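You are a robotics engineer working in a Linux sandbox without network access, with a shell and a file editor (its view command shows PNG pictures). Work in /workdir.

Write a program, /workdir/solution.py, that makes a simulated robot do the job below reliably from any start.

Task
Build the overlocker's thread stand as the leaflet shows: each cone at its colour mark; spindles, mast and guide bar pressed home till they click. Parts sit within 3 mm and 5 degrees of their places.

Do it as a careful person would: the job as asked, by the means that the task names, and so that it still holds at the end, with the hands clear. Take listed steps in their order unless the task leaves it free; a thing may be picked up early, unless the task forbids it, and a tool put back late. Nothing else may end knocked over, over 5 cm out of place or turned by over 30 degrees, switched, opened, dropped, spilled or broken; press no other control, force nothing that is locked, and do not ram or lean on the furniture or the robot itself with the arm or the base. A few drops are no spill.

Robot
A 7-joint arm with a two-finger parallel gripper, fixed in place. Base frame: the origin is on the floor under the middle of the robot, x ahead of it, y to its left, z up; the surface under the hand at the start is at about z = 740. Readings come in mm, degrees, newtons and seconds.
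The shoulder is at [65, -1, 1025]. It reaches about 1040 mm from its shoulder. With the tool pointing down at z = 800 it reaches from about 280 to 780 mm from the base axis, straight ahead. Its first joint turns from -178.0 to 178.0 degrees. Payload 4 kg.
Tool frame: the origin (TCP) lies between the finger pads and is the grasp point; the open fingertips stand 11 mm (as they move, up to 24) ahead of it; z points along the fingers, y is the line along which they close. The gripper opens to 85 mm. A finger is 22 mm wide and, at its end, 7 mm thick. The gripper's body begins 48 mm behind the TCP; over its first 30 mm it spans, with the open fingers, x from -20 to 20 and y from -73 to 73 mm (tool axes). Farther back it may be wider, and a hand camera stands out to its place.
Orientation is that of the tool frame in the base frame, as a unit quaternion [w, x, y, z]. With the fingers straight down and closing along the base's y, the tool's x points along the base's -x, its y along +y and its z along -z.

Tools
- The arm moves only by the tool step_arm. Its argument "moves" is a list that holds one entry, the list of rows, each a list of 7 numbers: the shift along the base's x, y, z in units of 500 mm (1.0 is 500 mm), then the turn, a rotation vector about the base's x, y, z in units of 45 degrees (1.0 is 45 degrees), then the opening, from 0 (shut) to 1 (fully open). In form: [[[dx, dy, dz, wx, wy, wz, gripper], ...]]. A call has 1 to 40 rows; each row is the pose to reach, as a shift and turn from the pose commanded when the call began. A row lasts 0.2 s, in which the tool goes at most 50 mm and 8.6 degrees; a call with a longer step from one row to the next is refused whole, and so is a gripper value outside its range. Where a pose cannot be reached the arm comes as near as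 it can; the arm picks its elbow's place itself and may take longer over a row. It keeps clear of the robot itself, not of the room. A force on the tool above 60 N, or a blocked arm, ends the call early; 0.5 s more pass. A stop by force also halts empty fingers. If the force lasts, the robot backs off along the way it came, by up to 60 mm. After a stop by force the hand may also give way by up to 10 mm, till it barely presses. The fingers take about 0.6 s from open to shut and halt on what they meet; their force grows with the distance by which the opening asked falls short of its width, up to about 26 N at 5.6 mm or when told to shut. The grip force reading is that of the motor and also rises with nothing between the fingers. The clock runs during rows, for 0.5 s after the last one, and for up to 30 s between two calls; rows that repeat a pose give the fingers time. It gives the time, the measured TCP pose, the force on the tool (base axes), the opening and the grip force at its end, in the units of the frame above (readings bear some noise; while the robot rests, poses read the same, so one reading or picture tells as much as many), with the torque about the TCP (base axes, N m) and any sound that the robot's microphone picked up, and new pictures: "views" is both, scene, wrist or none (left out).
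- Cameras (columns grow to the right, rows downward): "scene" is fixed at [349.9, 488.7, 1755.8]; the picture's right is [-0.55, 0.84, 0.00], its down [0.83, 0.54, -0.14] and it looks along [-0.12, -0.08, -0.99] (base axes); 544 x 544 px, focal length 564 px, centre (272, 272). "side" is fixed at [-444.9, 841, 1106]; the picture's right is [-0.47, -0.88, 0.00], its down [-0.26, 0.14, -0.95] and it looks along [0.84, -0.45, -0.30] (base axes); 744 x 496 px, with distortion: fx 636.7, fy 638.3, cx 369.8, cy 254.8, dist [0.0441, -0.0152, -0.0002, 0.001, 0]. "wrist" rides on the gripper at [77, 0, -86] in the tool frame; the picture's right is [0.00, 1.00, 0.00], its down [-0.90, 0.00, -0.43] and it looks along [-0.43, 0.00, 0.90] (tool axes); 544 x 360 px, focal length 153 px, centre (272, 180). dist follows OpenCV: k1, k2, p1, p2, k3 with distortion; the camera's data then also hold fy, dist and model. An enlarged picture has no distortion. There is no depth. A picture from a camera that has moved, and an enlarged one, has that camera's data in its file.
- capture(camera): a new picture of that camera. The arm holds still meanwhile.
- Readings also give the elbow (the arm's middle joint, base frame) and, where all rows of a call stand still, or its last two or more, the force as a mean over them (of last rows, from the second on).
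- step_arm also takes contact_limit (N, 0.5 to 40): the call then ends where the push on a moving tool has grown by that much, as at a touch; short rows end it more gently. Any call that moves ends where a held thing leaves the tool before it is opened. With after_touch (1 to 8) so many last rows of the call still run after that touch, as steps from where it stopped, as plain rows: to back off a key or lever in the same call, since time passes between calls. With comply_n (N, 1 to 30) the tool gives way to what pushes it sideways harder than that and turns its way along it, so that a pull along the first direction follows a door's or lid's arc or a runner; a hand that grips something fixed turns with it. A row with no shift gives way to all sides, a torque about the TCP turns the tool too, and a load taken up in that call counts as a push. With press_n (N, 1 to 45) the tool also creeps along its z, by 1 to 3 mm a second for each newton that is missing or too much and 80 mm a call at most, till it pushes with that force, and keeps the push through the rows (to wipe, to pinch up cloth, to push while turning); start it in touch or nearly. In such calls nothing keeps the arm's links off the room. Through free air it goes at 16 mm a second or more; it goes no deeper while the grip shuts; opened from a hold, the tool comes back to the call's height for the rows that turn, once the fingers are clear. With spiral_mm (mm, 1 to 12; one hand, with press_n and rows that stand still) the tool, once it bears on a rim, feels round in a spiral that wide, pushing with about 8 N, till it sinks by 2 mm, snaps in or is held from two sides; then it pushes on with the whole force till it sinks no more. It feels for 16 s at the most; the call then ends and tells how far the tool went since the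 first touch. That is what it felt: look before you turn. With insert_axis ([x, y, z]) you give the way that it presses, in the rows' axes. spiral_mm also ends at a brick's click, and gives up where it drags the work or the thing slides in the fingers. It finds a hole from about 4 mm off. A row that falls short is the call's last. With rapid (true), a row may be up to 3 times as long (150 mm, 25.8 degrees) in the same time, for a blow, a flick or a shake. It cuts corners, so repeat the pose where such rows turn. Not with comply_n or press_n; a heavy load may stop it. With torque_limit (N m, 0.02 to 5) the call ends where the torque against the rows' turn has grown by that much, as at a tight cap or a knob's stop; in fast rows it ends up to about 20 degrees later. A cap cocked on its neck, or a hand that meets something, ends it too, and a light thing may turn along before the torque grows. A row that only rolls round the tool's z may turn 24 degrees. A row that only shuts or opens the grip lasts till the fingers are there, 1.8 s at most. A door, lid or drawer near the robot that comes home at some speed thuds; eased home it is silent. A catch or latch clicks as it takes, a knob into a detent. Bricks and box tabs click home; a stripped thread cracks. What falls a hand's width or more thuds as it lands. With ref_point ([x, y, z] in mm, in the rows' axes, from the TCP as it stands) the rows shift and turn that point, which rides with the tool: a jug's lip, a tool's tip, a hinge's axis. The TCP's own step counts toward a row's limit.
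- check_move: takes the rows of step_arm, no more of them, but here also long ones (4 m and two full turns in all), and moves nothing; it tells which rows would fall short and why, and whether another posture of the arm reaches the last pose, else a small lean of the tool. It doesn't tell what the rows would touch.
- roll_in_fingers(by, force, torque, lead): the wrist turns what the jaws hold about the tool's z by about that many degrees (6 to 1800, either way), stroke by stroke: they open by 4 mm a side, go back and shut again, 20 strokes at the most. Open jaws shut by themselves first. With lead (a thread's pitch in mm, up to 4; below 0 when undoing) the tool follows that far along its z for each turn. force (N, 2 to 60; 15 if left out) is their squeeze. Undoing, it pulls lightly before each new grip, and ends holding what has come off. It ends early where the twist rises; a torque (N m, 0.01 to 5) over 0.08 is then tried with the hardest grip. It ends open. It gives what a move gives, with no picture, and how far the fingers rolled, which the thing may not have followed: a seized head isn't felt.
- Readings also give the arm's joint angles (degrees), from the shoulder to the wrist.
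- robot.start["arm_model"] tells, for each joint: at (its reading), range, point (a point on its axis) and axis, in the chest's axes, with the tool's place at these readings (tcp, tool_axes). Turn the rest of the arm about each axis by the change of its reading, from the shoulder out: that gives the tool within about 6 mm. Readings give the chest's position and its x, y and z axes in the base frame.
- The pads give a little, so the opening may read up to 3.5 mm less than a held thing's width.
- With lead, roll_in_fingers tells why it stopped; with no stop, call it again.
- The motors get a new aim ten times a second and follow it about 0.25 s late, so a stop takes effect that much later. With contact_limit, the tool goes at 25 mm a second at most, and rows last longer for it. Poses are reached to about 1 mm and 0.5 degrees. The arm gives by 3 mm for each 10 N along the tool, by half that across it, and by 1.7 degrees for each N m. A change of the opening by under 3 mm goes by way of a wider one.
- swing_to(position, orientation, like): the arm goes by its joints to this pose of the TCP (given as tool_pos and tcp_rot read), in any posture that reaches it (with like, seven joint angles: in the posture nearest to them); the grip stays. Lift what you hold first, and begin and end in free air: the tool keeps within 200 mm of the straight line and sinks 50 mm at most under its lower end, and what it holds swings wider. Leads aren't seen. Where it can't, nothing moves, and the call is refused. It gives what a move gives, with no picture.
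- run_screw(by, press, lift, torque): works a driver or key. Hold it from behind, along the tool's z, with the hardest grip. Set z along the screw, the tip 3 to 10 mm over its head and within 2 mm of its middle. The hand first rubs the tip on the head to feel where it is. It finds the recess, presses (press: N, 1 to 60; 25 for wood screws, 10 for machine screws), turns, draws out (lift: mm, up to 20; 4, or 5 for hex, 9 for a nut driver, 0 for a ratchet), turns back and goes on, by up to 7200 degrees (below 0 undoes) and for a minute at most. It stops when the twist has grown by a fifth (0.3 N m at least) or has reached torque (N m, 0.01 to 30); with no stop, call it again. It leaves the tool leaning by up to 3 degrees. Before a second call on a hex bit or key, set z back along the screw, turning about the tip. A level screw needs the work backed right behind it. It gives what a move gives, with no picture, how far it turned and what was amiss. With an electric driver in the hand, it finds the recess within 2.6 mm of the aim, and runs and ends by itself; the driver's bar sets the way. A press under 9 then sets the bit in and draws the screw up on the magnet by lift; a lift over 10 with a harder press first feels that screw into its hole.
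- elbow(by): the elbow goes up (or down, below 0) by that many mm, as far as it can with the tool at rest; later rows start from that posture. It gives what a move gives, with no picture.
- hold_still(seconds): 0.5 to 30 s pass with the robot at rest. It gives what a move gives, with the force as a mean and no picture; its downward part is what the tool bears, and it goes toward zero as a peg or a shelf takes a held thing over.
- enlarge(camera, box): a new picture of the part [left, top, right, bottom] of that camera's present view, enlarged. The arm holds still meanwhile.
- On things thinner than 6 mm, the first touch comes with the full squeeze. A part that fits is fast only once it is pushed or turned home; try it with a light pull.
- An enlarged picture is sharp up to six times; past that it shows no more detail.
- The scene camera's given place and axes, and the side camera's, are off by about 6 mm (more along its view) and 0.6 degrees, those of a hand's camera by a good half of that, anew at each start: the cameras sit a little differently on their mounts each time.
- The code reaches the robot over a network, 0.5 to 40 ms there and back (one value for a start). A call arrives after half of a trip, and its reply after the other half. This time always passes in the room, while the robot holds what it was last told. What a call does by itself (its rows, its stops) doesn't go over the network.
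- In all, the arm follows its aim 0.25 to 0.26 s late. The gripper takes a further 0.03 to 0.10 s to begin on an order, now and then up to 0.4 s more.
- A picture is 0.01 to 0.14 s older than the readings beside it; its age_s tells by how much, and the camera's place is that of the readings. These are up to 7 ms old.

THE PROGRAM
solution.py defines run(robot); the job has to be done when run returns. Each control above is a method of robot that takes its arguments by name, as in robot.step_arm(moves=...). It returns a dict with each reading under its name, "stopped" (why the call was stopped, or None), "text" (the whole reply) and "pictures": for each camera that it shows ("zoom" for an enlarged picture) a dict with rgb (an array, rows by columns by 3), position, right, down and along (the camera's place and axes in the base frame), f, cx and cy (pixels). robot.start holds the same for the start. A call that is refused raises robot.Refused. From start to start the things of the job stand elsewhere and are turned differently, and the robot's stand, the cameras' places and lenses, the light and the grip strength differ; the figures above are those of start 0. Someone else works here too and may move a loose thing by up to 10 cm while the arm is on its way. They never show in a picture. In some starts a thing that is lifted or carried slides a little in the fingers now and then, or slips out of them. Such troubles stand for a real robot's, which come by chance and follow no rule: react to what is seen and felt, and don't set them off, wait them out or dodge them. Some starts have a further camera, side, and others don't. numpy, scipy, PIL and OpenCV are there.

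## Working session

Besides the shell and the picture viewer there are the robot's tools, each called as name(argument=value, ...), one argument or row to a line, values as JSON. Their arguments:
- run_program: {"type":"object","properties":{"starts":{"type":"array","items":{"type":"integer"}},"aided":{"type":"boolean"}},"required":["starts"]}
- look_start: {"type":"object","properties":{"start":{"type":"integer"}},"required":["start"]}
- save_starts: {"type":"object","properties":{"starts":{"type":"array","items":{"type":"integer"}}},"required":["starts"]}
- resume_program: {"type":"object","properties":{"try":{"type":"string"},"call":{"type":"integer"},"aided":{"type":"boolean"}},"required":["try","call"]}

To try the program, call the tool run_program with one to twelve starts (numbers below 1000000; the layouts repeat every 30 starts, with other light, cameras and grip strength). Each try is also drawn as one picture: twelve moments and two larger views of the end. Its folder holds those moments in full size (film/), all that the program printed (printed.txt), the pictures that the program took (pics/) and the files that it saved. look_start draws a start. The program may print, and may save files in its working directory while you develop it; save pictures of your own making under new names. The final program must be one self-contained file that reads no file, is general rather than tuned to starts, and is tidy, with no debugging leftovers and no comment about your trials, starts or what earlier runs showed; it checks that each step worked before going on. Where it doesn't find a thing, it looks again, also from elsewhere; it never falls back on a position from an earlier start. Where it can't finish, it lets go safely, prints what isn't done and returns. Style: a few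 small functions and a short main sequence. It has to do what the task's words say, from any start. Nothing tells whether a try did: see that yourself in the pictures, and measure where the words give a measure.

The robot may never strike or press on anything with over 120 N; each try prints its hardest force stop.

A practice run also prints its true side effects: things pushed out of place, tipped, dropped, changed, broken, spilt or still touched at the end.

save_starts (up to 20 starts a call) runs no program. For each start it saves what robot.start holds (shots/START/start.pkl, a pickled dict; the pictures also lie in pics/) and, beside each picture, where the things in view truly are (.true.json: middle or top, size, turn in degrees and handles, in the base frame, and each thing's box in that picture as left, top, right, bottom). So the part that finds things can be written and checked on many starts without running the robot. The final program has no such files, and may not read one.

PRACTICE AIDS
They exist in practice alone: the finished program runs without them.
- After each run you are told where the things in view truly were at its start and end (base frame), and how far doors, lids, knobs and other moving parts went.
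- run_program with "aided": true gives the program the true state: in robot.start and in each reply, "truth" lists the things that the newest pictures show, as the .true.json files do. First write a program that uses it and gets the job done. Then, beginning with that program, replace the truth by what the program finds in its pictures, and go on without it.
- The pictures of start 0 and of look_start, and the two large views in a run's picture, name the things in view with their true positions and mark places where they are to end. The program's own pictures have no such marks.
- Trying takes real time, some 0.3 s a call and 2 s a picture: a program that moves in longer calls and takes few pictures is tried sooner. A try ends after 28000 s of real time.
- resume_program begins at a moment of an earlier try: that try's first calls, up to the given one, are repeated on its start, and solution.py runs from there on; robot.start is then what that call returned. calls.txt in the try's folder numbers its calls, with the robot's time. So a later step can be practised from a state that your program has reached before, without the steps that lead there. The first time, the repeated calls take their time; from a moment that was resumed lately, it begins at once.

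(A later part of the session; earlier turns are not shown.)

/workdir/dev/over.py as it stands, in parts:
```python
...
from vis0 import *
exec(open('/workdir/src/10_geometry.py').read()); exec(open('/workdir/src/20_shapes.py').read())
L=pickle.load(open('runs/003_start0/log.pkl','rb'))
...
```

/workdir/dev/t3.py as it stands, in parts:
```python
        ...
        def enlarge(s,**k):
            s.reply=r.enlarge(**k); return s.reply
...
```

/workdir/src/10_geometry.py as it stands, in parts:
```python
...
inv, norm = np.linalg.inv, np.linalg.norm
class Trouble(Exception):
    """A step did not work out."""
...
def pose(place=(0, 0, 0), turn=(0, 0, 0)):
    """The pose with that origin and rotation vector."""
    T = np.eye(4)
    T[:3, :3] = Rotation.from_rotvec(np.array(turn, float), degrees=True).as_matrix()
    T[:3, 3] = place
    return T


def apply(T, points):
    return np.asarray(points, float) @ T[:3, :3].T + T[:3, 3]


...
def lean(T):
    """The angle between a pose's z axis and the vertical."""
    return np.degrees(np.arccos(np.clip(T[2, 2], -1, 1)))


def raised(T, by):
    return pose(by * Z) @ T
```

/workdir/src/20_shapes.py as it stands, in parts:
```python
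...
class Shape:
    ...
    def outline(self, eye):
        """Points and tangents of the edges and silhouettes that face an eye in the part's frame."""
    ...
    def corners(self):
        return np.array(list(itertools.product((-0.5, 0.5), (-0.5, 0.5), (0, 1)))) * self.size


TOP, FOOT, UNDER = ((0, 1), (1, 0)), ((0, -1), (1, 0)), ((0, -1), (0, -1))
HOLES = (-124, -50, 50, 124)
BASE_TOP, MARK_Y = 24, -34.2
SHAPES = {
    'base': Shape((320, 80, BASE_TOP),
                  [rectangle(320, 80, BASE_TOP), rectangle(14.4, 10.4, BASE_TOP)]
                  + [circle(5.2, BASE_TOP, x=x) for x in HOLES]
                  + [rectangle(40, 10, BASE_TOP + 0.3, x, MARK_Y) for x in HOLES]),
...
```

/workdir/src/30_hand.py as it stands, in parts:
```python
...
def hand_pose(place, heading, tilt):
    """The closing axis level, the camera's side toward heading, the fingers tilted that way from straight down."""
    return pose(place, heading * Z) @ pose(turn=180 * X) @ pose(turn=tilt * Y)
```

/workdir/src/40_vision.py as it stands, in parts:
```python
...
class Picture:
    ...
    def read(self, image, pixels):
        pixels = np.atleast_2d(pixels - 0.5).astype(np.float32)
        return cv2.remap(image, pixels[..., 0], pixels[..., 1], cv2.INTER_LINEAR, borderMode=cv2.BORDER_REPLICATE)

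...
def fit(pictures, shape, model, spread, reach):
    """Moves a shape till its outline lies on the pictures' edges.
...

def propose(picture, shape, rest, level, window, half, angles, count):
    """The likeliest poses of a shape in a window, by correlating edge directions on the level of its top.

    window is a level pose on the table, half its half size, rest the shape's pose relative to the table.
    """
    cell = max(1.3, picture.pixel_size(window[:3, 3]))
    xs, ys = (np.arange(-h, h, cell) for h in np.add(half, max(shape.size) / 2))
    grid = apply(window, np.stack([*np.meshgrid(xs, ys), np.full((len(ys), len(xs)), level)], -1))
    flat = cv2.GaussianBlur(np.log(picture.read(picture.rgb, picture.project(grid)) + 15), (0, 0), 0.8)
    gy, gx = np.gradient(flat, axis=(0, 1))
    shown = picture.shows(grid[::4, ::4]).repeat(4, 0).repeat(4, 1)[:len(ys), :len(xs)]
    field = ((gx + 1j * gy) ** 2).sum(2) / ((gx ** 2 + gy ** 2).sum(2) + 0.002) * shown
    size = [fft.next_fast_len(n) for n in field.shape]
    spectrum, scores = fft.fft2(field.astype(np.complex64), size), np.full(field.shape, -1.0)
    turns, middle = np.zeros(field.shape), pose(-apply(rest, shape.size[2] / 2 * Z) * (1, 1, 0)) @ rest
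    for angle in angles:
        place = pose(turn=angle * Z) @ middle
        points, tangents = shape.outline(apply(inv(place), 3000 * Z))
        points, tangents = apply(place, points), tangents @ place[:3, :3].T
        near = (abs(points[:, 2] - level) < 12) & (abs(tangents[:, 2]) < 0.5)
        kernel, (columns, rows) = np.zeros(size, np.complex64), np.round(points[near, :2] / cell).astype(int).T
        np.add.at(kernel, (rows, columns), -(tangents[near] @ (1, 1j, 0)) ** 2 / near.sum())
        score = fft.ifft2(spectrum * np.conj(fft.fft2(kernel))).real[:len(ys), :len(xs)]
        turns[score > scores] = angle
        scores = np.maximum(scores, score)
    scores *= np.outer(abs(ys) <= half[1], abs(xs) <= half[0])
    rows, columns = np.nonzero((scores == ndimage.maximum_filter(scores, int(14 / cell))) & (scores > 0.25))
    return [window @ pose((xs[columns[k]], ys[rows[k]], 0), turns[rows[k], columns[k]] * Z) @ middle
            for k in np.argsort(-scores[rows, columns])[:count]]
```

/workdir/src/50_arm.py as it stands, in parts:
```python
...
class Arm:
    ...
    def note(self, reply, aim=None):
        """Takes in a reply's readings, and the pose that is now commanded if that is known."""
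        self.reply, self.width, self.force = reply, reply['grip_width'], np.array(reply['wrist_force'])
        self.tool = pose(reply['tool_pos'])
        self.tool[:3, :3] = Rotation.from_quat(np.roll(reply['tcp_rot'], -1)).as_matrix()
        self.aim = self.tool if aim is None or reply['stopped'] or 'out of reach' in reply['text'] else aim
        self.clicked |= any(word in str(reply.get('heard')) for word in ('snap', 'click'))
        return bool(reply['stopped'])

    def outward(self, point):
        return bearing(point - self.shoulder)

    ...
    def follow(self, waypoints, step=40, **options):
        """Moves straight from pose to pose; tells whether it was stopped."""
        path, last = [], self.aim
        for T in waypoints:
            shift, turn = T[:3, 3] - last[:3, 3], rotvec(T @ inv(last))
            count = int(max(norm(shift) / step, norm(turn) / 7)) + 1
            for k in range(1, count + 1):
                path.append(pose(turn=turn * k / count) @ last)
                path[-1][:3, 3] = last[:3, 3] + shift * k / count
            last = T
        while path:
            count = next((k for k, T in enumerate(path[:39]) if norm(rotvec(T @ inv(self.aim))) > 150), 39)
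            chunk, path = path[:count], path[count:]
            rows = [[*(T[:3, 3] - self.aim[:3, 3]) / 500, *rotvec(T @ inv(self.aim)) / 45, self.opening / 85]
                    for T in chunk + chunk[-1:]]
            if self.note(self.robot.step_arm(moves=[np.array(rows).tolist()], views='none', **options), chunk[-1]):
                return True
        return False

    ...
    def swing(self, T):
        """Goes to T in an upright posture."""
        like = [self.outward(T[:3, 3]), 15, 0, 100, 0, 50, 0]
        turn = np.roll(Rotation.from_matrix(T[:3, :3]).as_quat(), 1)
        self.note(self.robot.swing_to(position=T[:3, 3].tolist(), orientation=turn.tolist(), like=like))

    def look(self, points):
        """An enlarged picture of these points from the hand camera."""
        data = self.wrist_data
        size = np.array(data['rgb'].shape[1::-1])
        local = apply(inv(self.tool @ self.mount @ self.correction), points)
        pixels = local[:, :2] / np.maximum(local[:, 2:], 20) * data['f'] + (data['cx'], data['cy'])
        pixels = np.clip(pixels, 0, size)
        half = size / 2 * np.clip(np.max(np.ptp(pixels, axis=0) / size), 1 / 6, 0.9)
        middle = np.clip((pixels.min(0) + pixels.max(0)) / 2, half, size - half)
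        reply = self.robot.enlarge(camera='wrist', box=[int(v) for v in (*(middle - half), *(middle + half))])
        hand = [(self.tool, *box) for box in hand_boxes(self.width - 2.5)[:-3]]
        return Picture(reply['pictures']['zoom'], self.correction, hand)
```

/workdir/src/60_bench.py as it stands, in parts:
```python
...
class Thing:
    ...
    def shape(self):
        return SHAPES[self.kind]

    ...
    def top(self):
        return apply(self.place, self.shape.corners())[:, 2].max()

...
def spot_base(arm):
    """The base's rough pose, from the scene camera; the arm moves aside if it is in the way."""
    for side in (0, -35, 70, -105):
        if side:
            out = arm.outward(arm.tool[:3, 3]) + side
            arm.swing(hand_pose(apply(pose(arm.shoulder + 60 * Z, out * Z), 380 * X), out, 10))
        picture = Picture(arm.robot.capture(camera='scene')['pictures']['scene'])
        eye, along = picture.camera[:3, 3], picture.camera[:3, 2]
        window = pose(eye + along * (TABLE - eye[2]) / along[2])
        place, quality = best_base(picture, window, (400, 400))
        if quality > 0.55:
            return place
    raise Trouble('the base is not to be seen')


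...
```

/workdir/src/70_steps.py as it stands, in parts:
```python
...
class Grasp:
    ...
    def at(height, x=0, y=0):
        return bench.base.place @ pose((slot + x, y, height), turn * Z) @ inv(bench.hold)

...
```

View /workdir/pics/show.png

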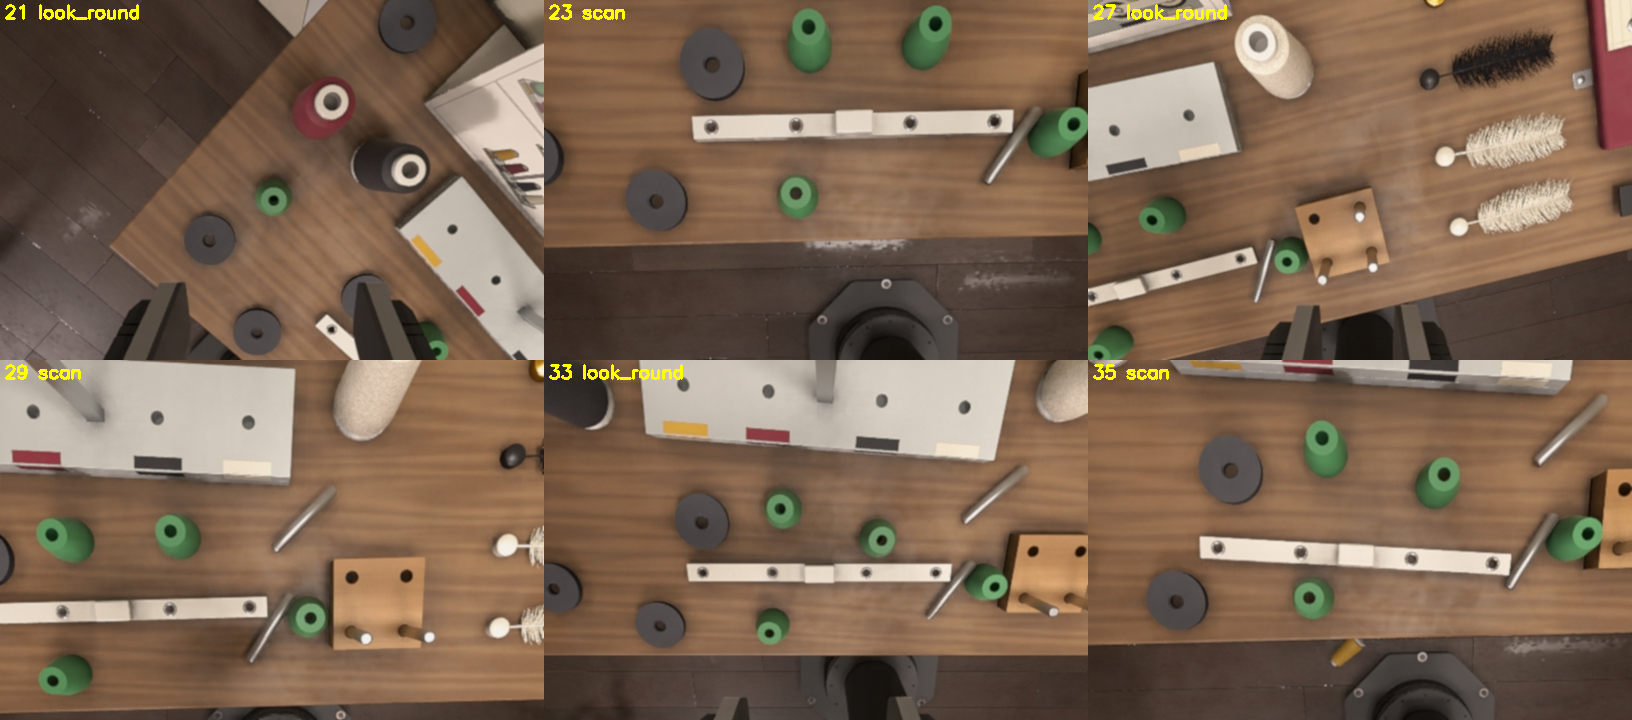

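```bash
cd /workdir; cp -r src dev/src_017; python3 - <<'EOF'
import re
def sub(path, old, new, count=1):
    s=open(path).read()
    assert s.count(old)>=1, (path, old[:60])
    open(path,'w').write(s.replace(old,new,count))

# geometry
sub('src/10_geometry.py','''def raised(T, by):
    return pose(by * Z) @ T
''','''def raised(T, by):
    return pose(by * Z) @ T


def tipped(place, toward, angle):
    """The pose whose z axis leans by that angle toward a bearing, with its x axis level."""
    return pose(place, (toward - 90) * Z) @ pose(turn=-angle * X)
''')
sub('src/30_hand.py','''    return pose(place, heading * Z) @ pose(turn=180 * X) @ pose(turn=tilt * Y)
''','''    return pose(place, heading * Z) @ pose(turn=180 * X) @ pose(turn=tilt * Y)


def hand_tilt(T):
    return np.degrees(np.arctan2(T[2, 0], -T[2, 2]))
''')
sub('src/20_shapes.py','''(0, 1)))) * self.size
''','''(0, 1)))) * self.size

    def bottom(self, place):
        return apply(place, self.edges[:, 0])[:, 2].min()

    def rest(self, angle):
        """The pose in which it rests on the level with its top tipped by that angle toward y."""
        place = tipped((0, 0, 0), 90, angle)
        return raised(place, -self.bottom(place))
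''')

# vision
sub('src/40_vision.py','''def propose(picture, shape, rest, level, window, half, angles, count):
    """The likeliest poses of a shape in a window, by correlating edge directions on the level of its top.

    window is a level pose on the table, half its half size, rest the shape's pose relative to the table.
    """
''','''def fit_free(pictures, shape, guess, spread=8, reach=5):
    """Refines the pose of a thing that may also be raised or lean."""
    middle = pose(shape.size[2] / 2 * Z)

    def place(x):
        return guess @ middle @ pose(x[:3], x[3:]) @ inv(middle)

    spreads = [spread] * 5 + [1e-3 if shape.round else spread]
    x, quality, shown = fit(pictures, shape, lambda x, p: (p.camera, place(x)), spreads, reach)
    return place(x), quality, shown


def level_outline(shape, place, eye, level, depth):
    """The outline's points within that depth of a level, and their directions, as an eye sees them on the level."""
    points, tangents = shape.outline(apply(inv(place), eye))
    rays, tangents = apply(place, points) - eye, tangents @ place[:3, :3].T
    tangents = (tangents - rays * tangents[:, 2:] / rays[:, 2:]) @ (1, 1j, 0)
    keep = (abs(eye[2] + rays[:, 2] - level) < depth) & (abs(tangents) > 0.5)
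    return (eye + rays * (level - eye[2]) / rays[:, 2:])[keep, :2], tangents[keep] / abs(tangents[keep])


def propose(picture, shape, rest, level, window, half, angles, count):
    """The likeliest poses of a shape in a window, by correlating edge directions on one level.

    window is a level pose on the table, half its half size, rest the shape's pose relative to the table.
    Over a wide window the view changes too much for any edges but those near the level.
    """
    eye, depth = (3000 * Z, 12) if max(half) > 60 else (apply(inv(window), picture.camera[:3, 3]), np.inf)
''')
sub('src/40_vision.py','''        place = pose(turn=angle * Z) @ middle
        points, tangents = shape.outline(apply(inv(place), 3000 * Z))
        points, tangents = apply(place, points), tangents @ place[:3, :3].T
        near = (abs(points[:, 2] - level) < 12) & (abs(tangents[:, 2]) < 0.5)
        kernel, (columns, rows) = np.zeros(size, np.complex64), np.round(points[near, :2] / cell).astype(int).T
        np.add.at(kernel, (rows, columns), -(tangents[near] @ (1, 1j, 0)) ** 2 / near.sum())
''','''        points, directions = level_outline(shape, pose(turn=angle * Z) @ middle, eye, level, depth)
        kernel, (columns, rows) = np.zeros(size, np.complex64), np.round(points / cell).astype(int).T
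        np.add.at(kernel, (rows % size[0], columns % size[1]), -directions ** 2 / len(points))
''')

# arm
sub('src/50_arm.py','''    def outward(self, point):''','''    def call(self, control, **arguments):
        try:
            return getattr(self.robot, control)(**arguments)
        except self.robot.Refused as refusal:
            raise Trouble(f'{control} was refused: {refusal}') from refusal

    def outward(self, point):''')
sub('src/50_arm.py','''        self.clicked |= any(word in str(reply.get('heard')) for word in ('snap', 'click'))
''','''        self.clicked |= any(word in str(reply.get('heard')) for word in ('snap', 'click'))
        if self.opening == 0 and self.width < 4:
            self.opening = 5
            raise Trouble('the fingers are empty')
''')
sub('src/50_arm.py',"self.robot.step_arm(moves=","self.call('step_arm', moves=")
sub('src/50_arm.py',"self.robot.swing_to(position=","self.call('swing_to', position=")
sub('src/50_arm.py',"self.robot.enlarge(camera=","self.call('enlarge', camera=")
sub('src/60_bench.py',"arm.robot.capture(camera=","arm.call('capture', camera=")
EOF
grep -n "heard" runs/017_start5/calls.txt | head -3; sed -n 1,5p runs/017_start5/calls.txt | cut -c1-200; cat dev/v9.py; cat dev/e1.py
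```

```text
1 0.3 s capture
2 14.0 s swing_to
3 14.9 s step_arm
4 16.3 s step_arm
5 16.3 s enlarge
from env import *
import sys
runs=[f"010_start{n}" for n in (10,12,14,15,17,18,19)]+["006_start0","009_start1","009_start2"]
for run in runs[int(sys.argv[1])::2]:
    D=load(run);L=D['log'];b=bench_of(L[10])
    class R: start=D['start']
    b.arm=arm=Arm(R);l=L[0];l['C']=L[10]['C'];b.room=find_leaflet(P(l),b.base.place);B=b.base.place
    out=[];t0=time.time()
    for kind,slots in [(k,HOLES) for k in('spindle','pad','adapter','cone')]+[('mast',[0]),('bar',[0])]:
        for k,slot in enumerate(slots):
            target=B@pose((slot,0,HANDLING[kind].seat))
            for _ in range(4):
                th=[t for t in b.of(kind) if t.colour in(None,k)]
                g=plan(b,th,target)
                if g: break
                a,spot=plan_room(b,th[0])
                if not a: break
                out.append(f'aside {a.thing.kind}{a.thing.colour} to {apply(inv(B),spot[:3,3])[:2].round()} gap {min(t.gap(spot[None,:3,3])[0] for t in b.things):.0f}');a.thing.place=spot
            g=g or plan(b,th,target,0)
            if g:
                t=g.thing;pl=best_placing(b,t,g.hold,g.width,target)
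                if g.dislike>3 or grasp_room(b,g)<5 or pl[1]<5: out.append(f"{kind}{k} t{180-lean(g.tool):.0f} h{wrap(bearing(g.tool[:3,1])+90-arm.outward(t.middle)):.0f} w{g.width} p{g.play} r{grasp_room(b,g):.0f}/{pl[1]:.0f}")
            else: out.append(f'FAIL {kind}{k}');t=th[0]
            t.place,t.built=target,True
    print(run,round(time.time()-t0),'; '.join(out),flush=True)
LIMIT=330
def build(b):
    arm=b.arm
    m=b.of('mast')[0]
    for z in (8,242):
        p=apply(m.place,z*Z);b.go_look(p,130,0,(15,20,25,30));arm.look(p+circle(15,0)[:,0])
    global NUDGES
    NUDGES=NUDGES[:2]
    try: build_in(b,'mast',0,None)
    except Trouble as t: print('TROUBLE',t);recover(b)
    for kind,col,x,y in (('spindle',None,100,-190),('adapter',None,-20,-215),('cone',0,20,-200),('spindle',None,150,-100),('adapter',None,100,-70),('bar',None,0,-180)):
        try:
            fetch(b,kind,col,b.base.place@pose((-124,0,HANDLING[kind].seat)))
            T=b.base.place@pose((x,y,0))@inv(b.hold)
            b.travel(raised(T,130));arm.follow([pose(arm.aim[:3,3],(6,4,0))@pose(-arm.aim[:3,3])@arm.aim])
            arm.grip(85);b.held=None;arm.follow([arm.aim]*8)
            b.scan(T[:3,3]);print('dropped',kind,[(apply(inv(b.base.place),t['centre']),t['tilt'],t['yaw']) for t in arm.robot.last['truth'] if t['tilt']>3])
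        except Trouble as t: print('TROUBLE',t);recover(b)
    for spot in b.survey_spots(): b.scan(spot)
```

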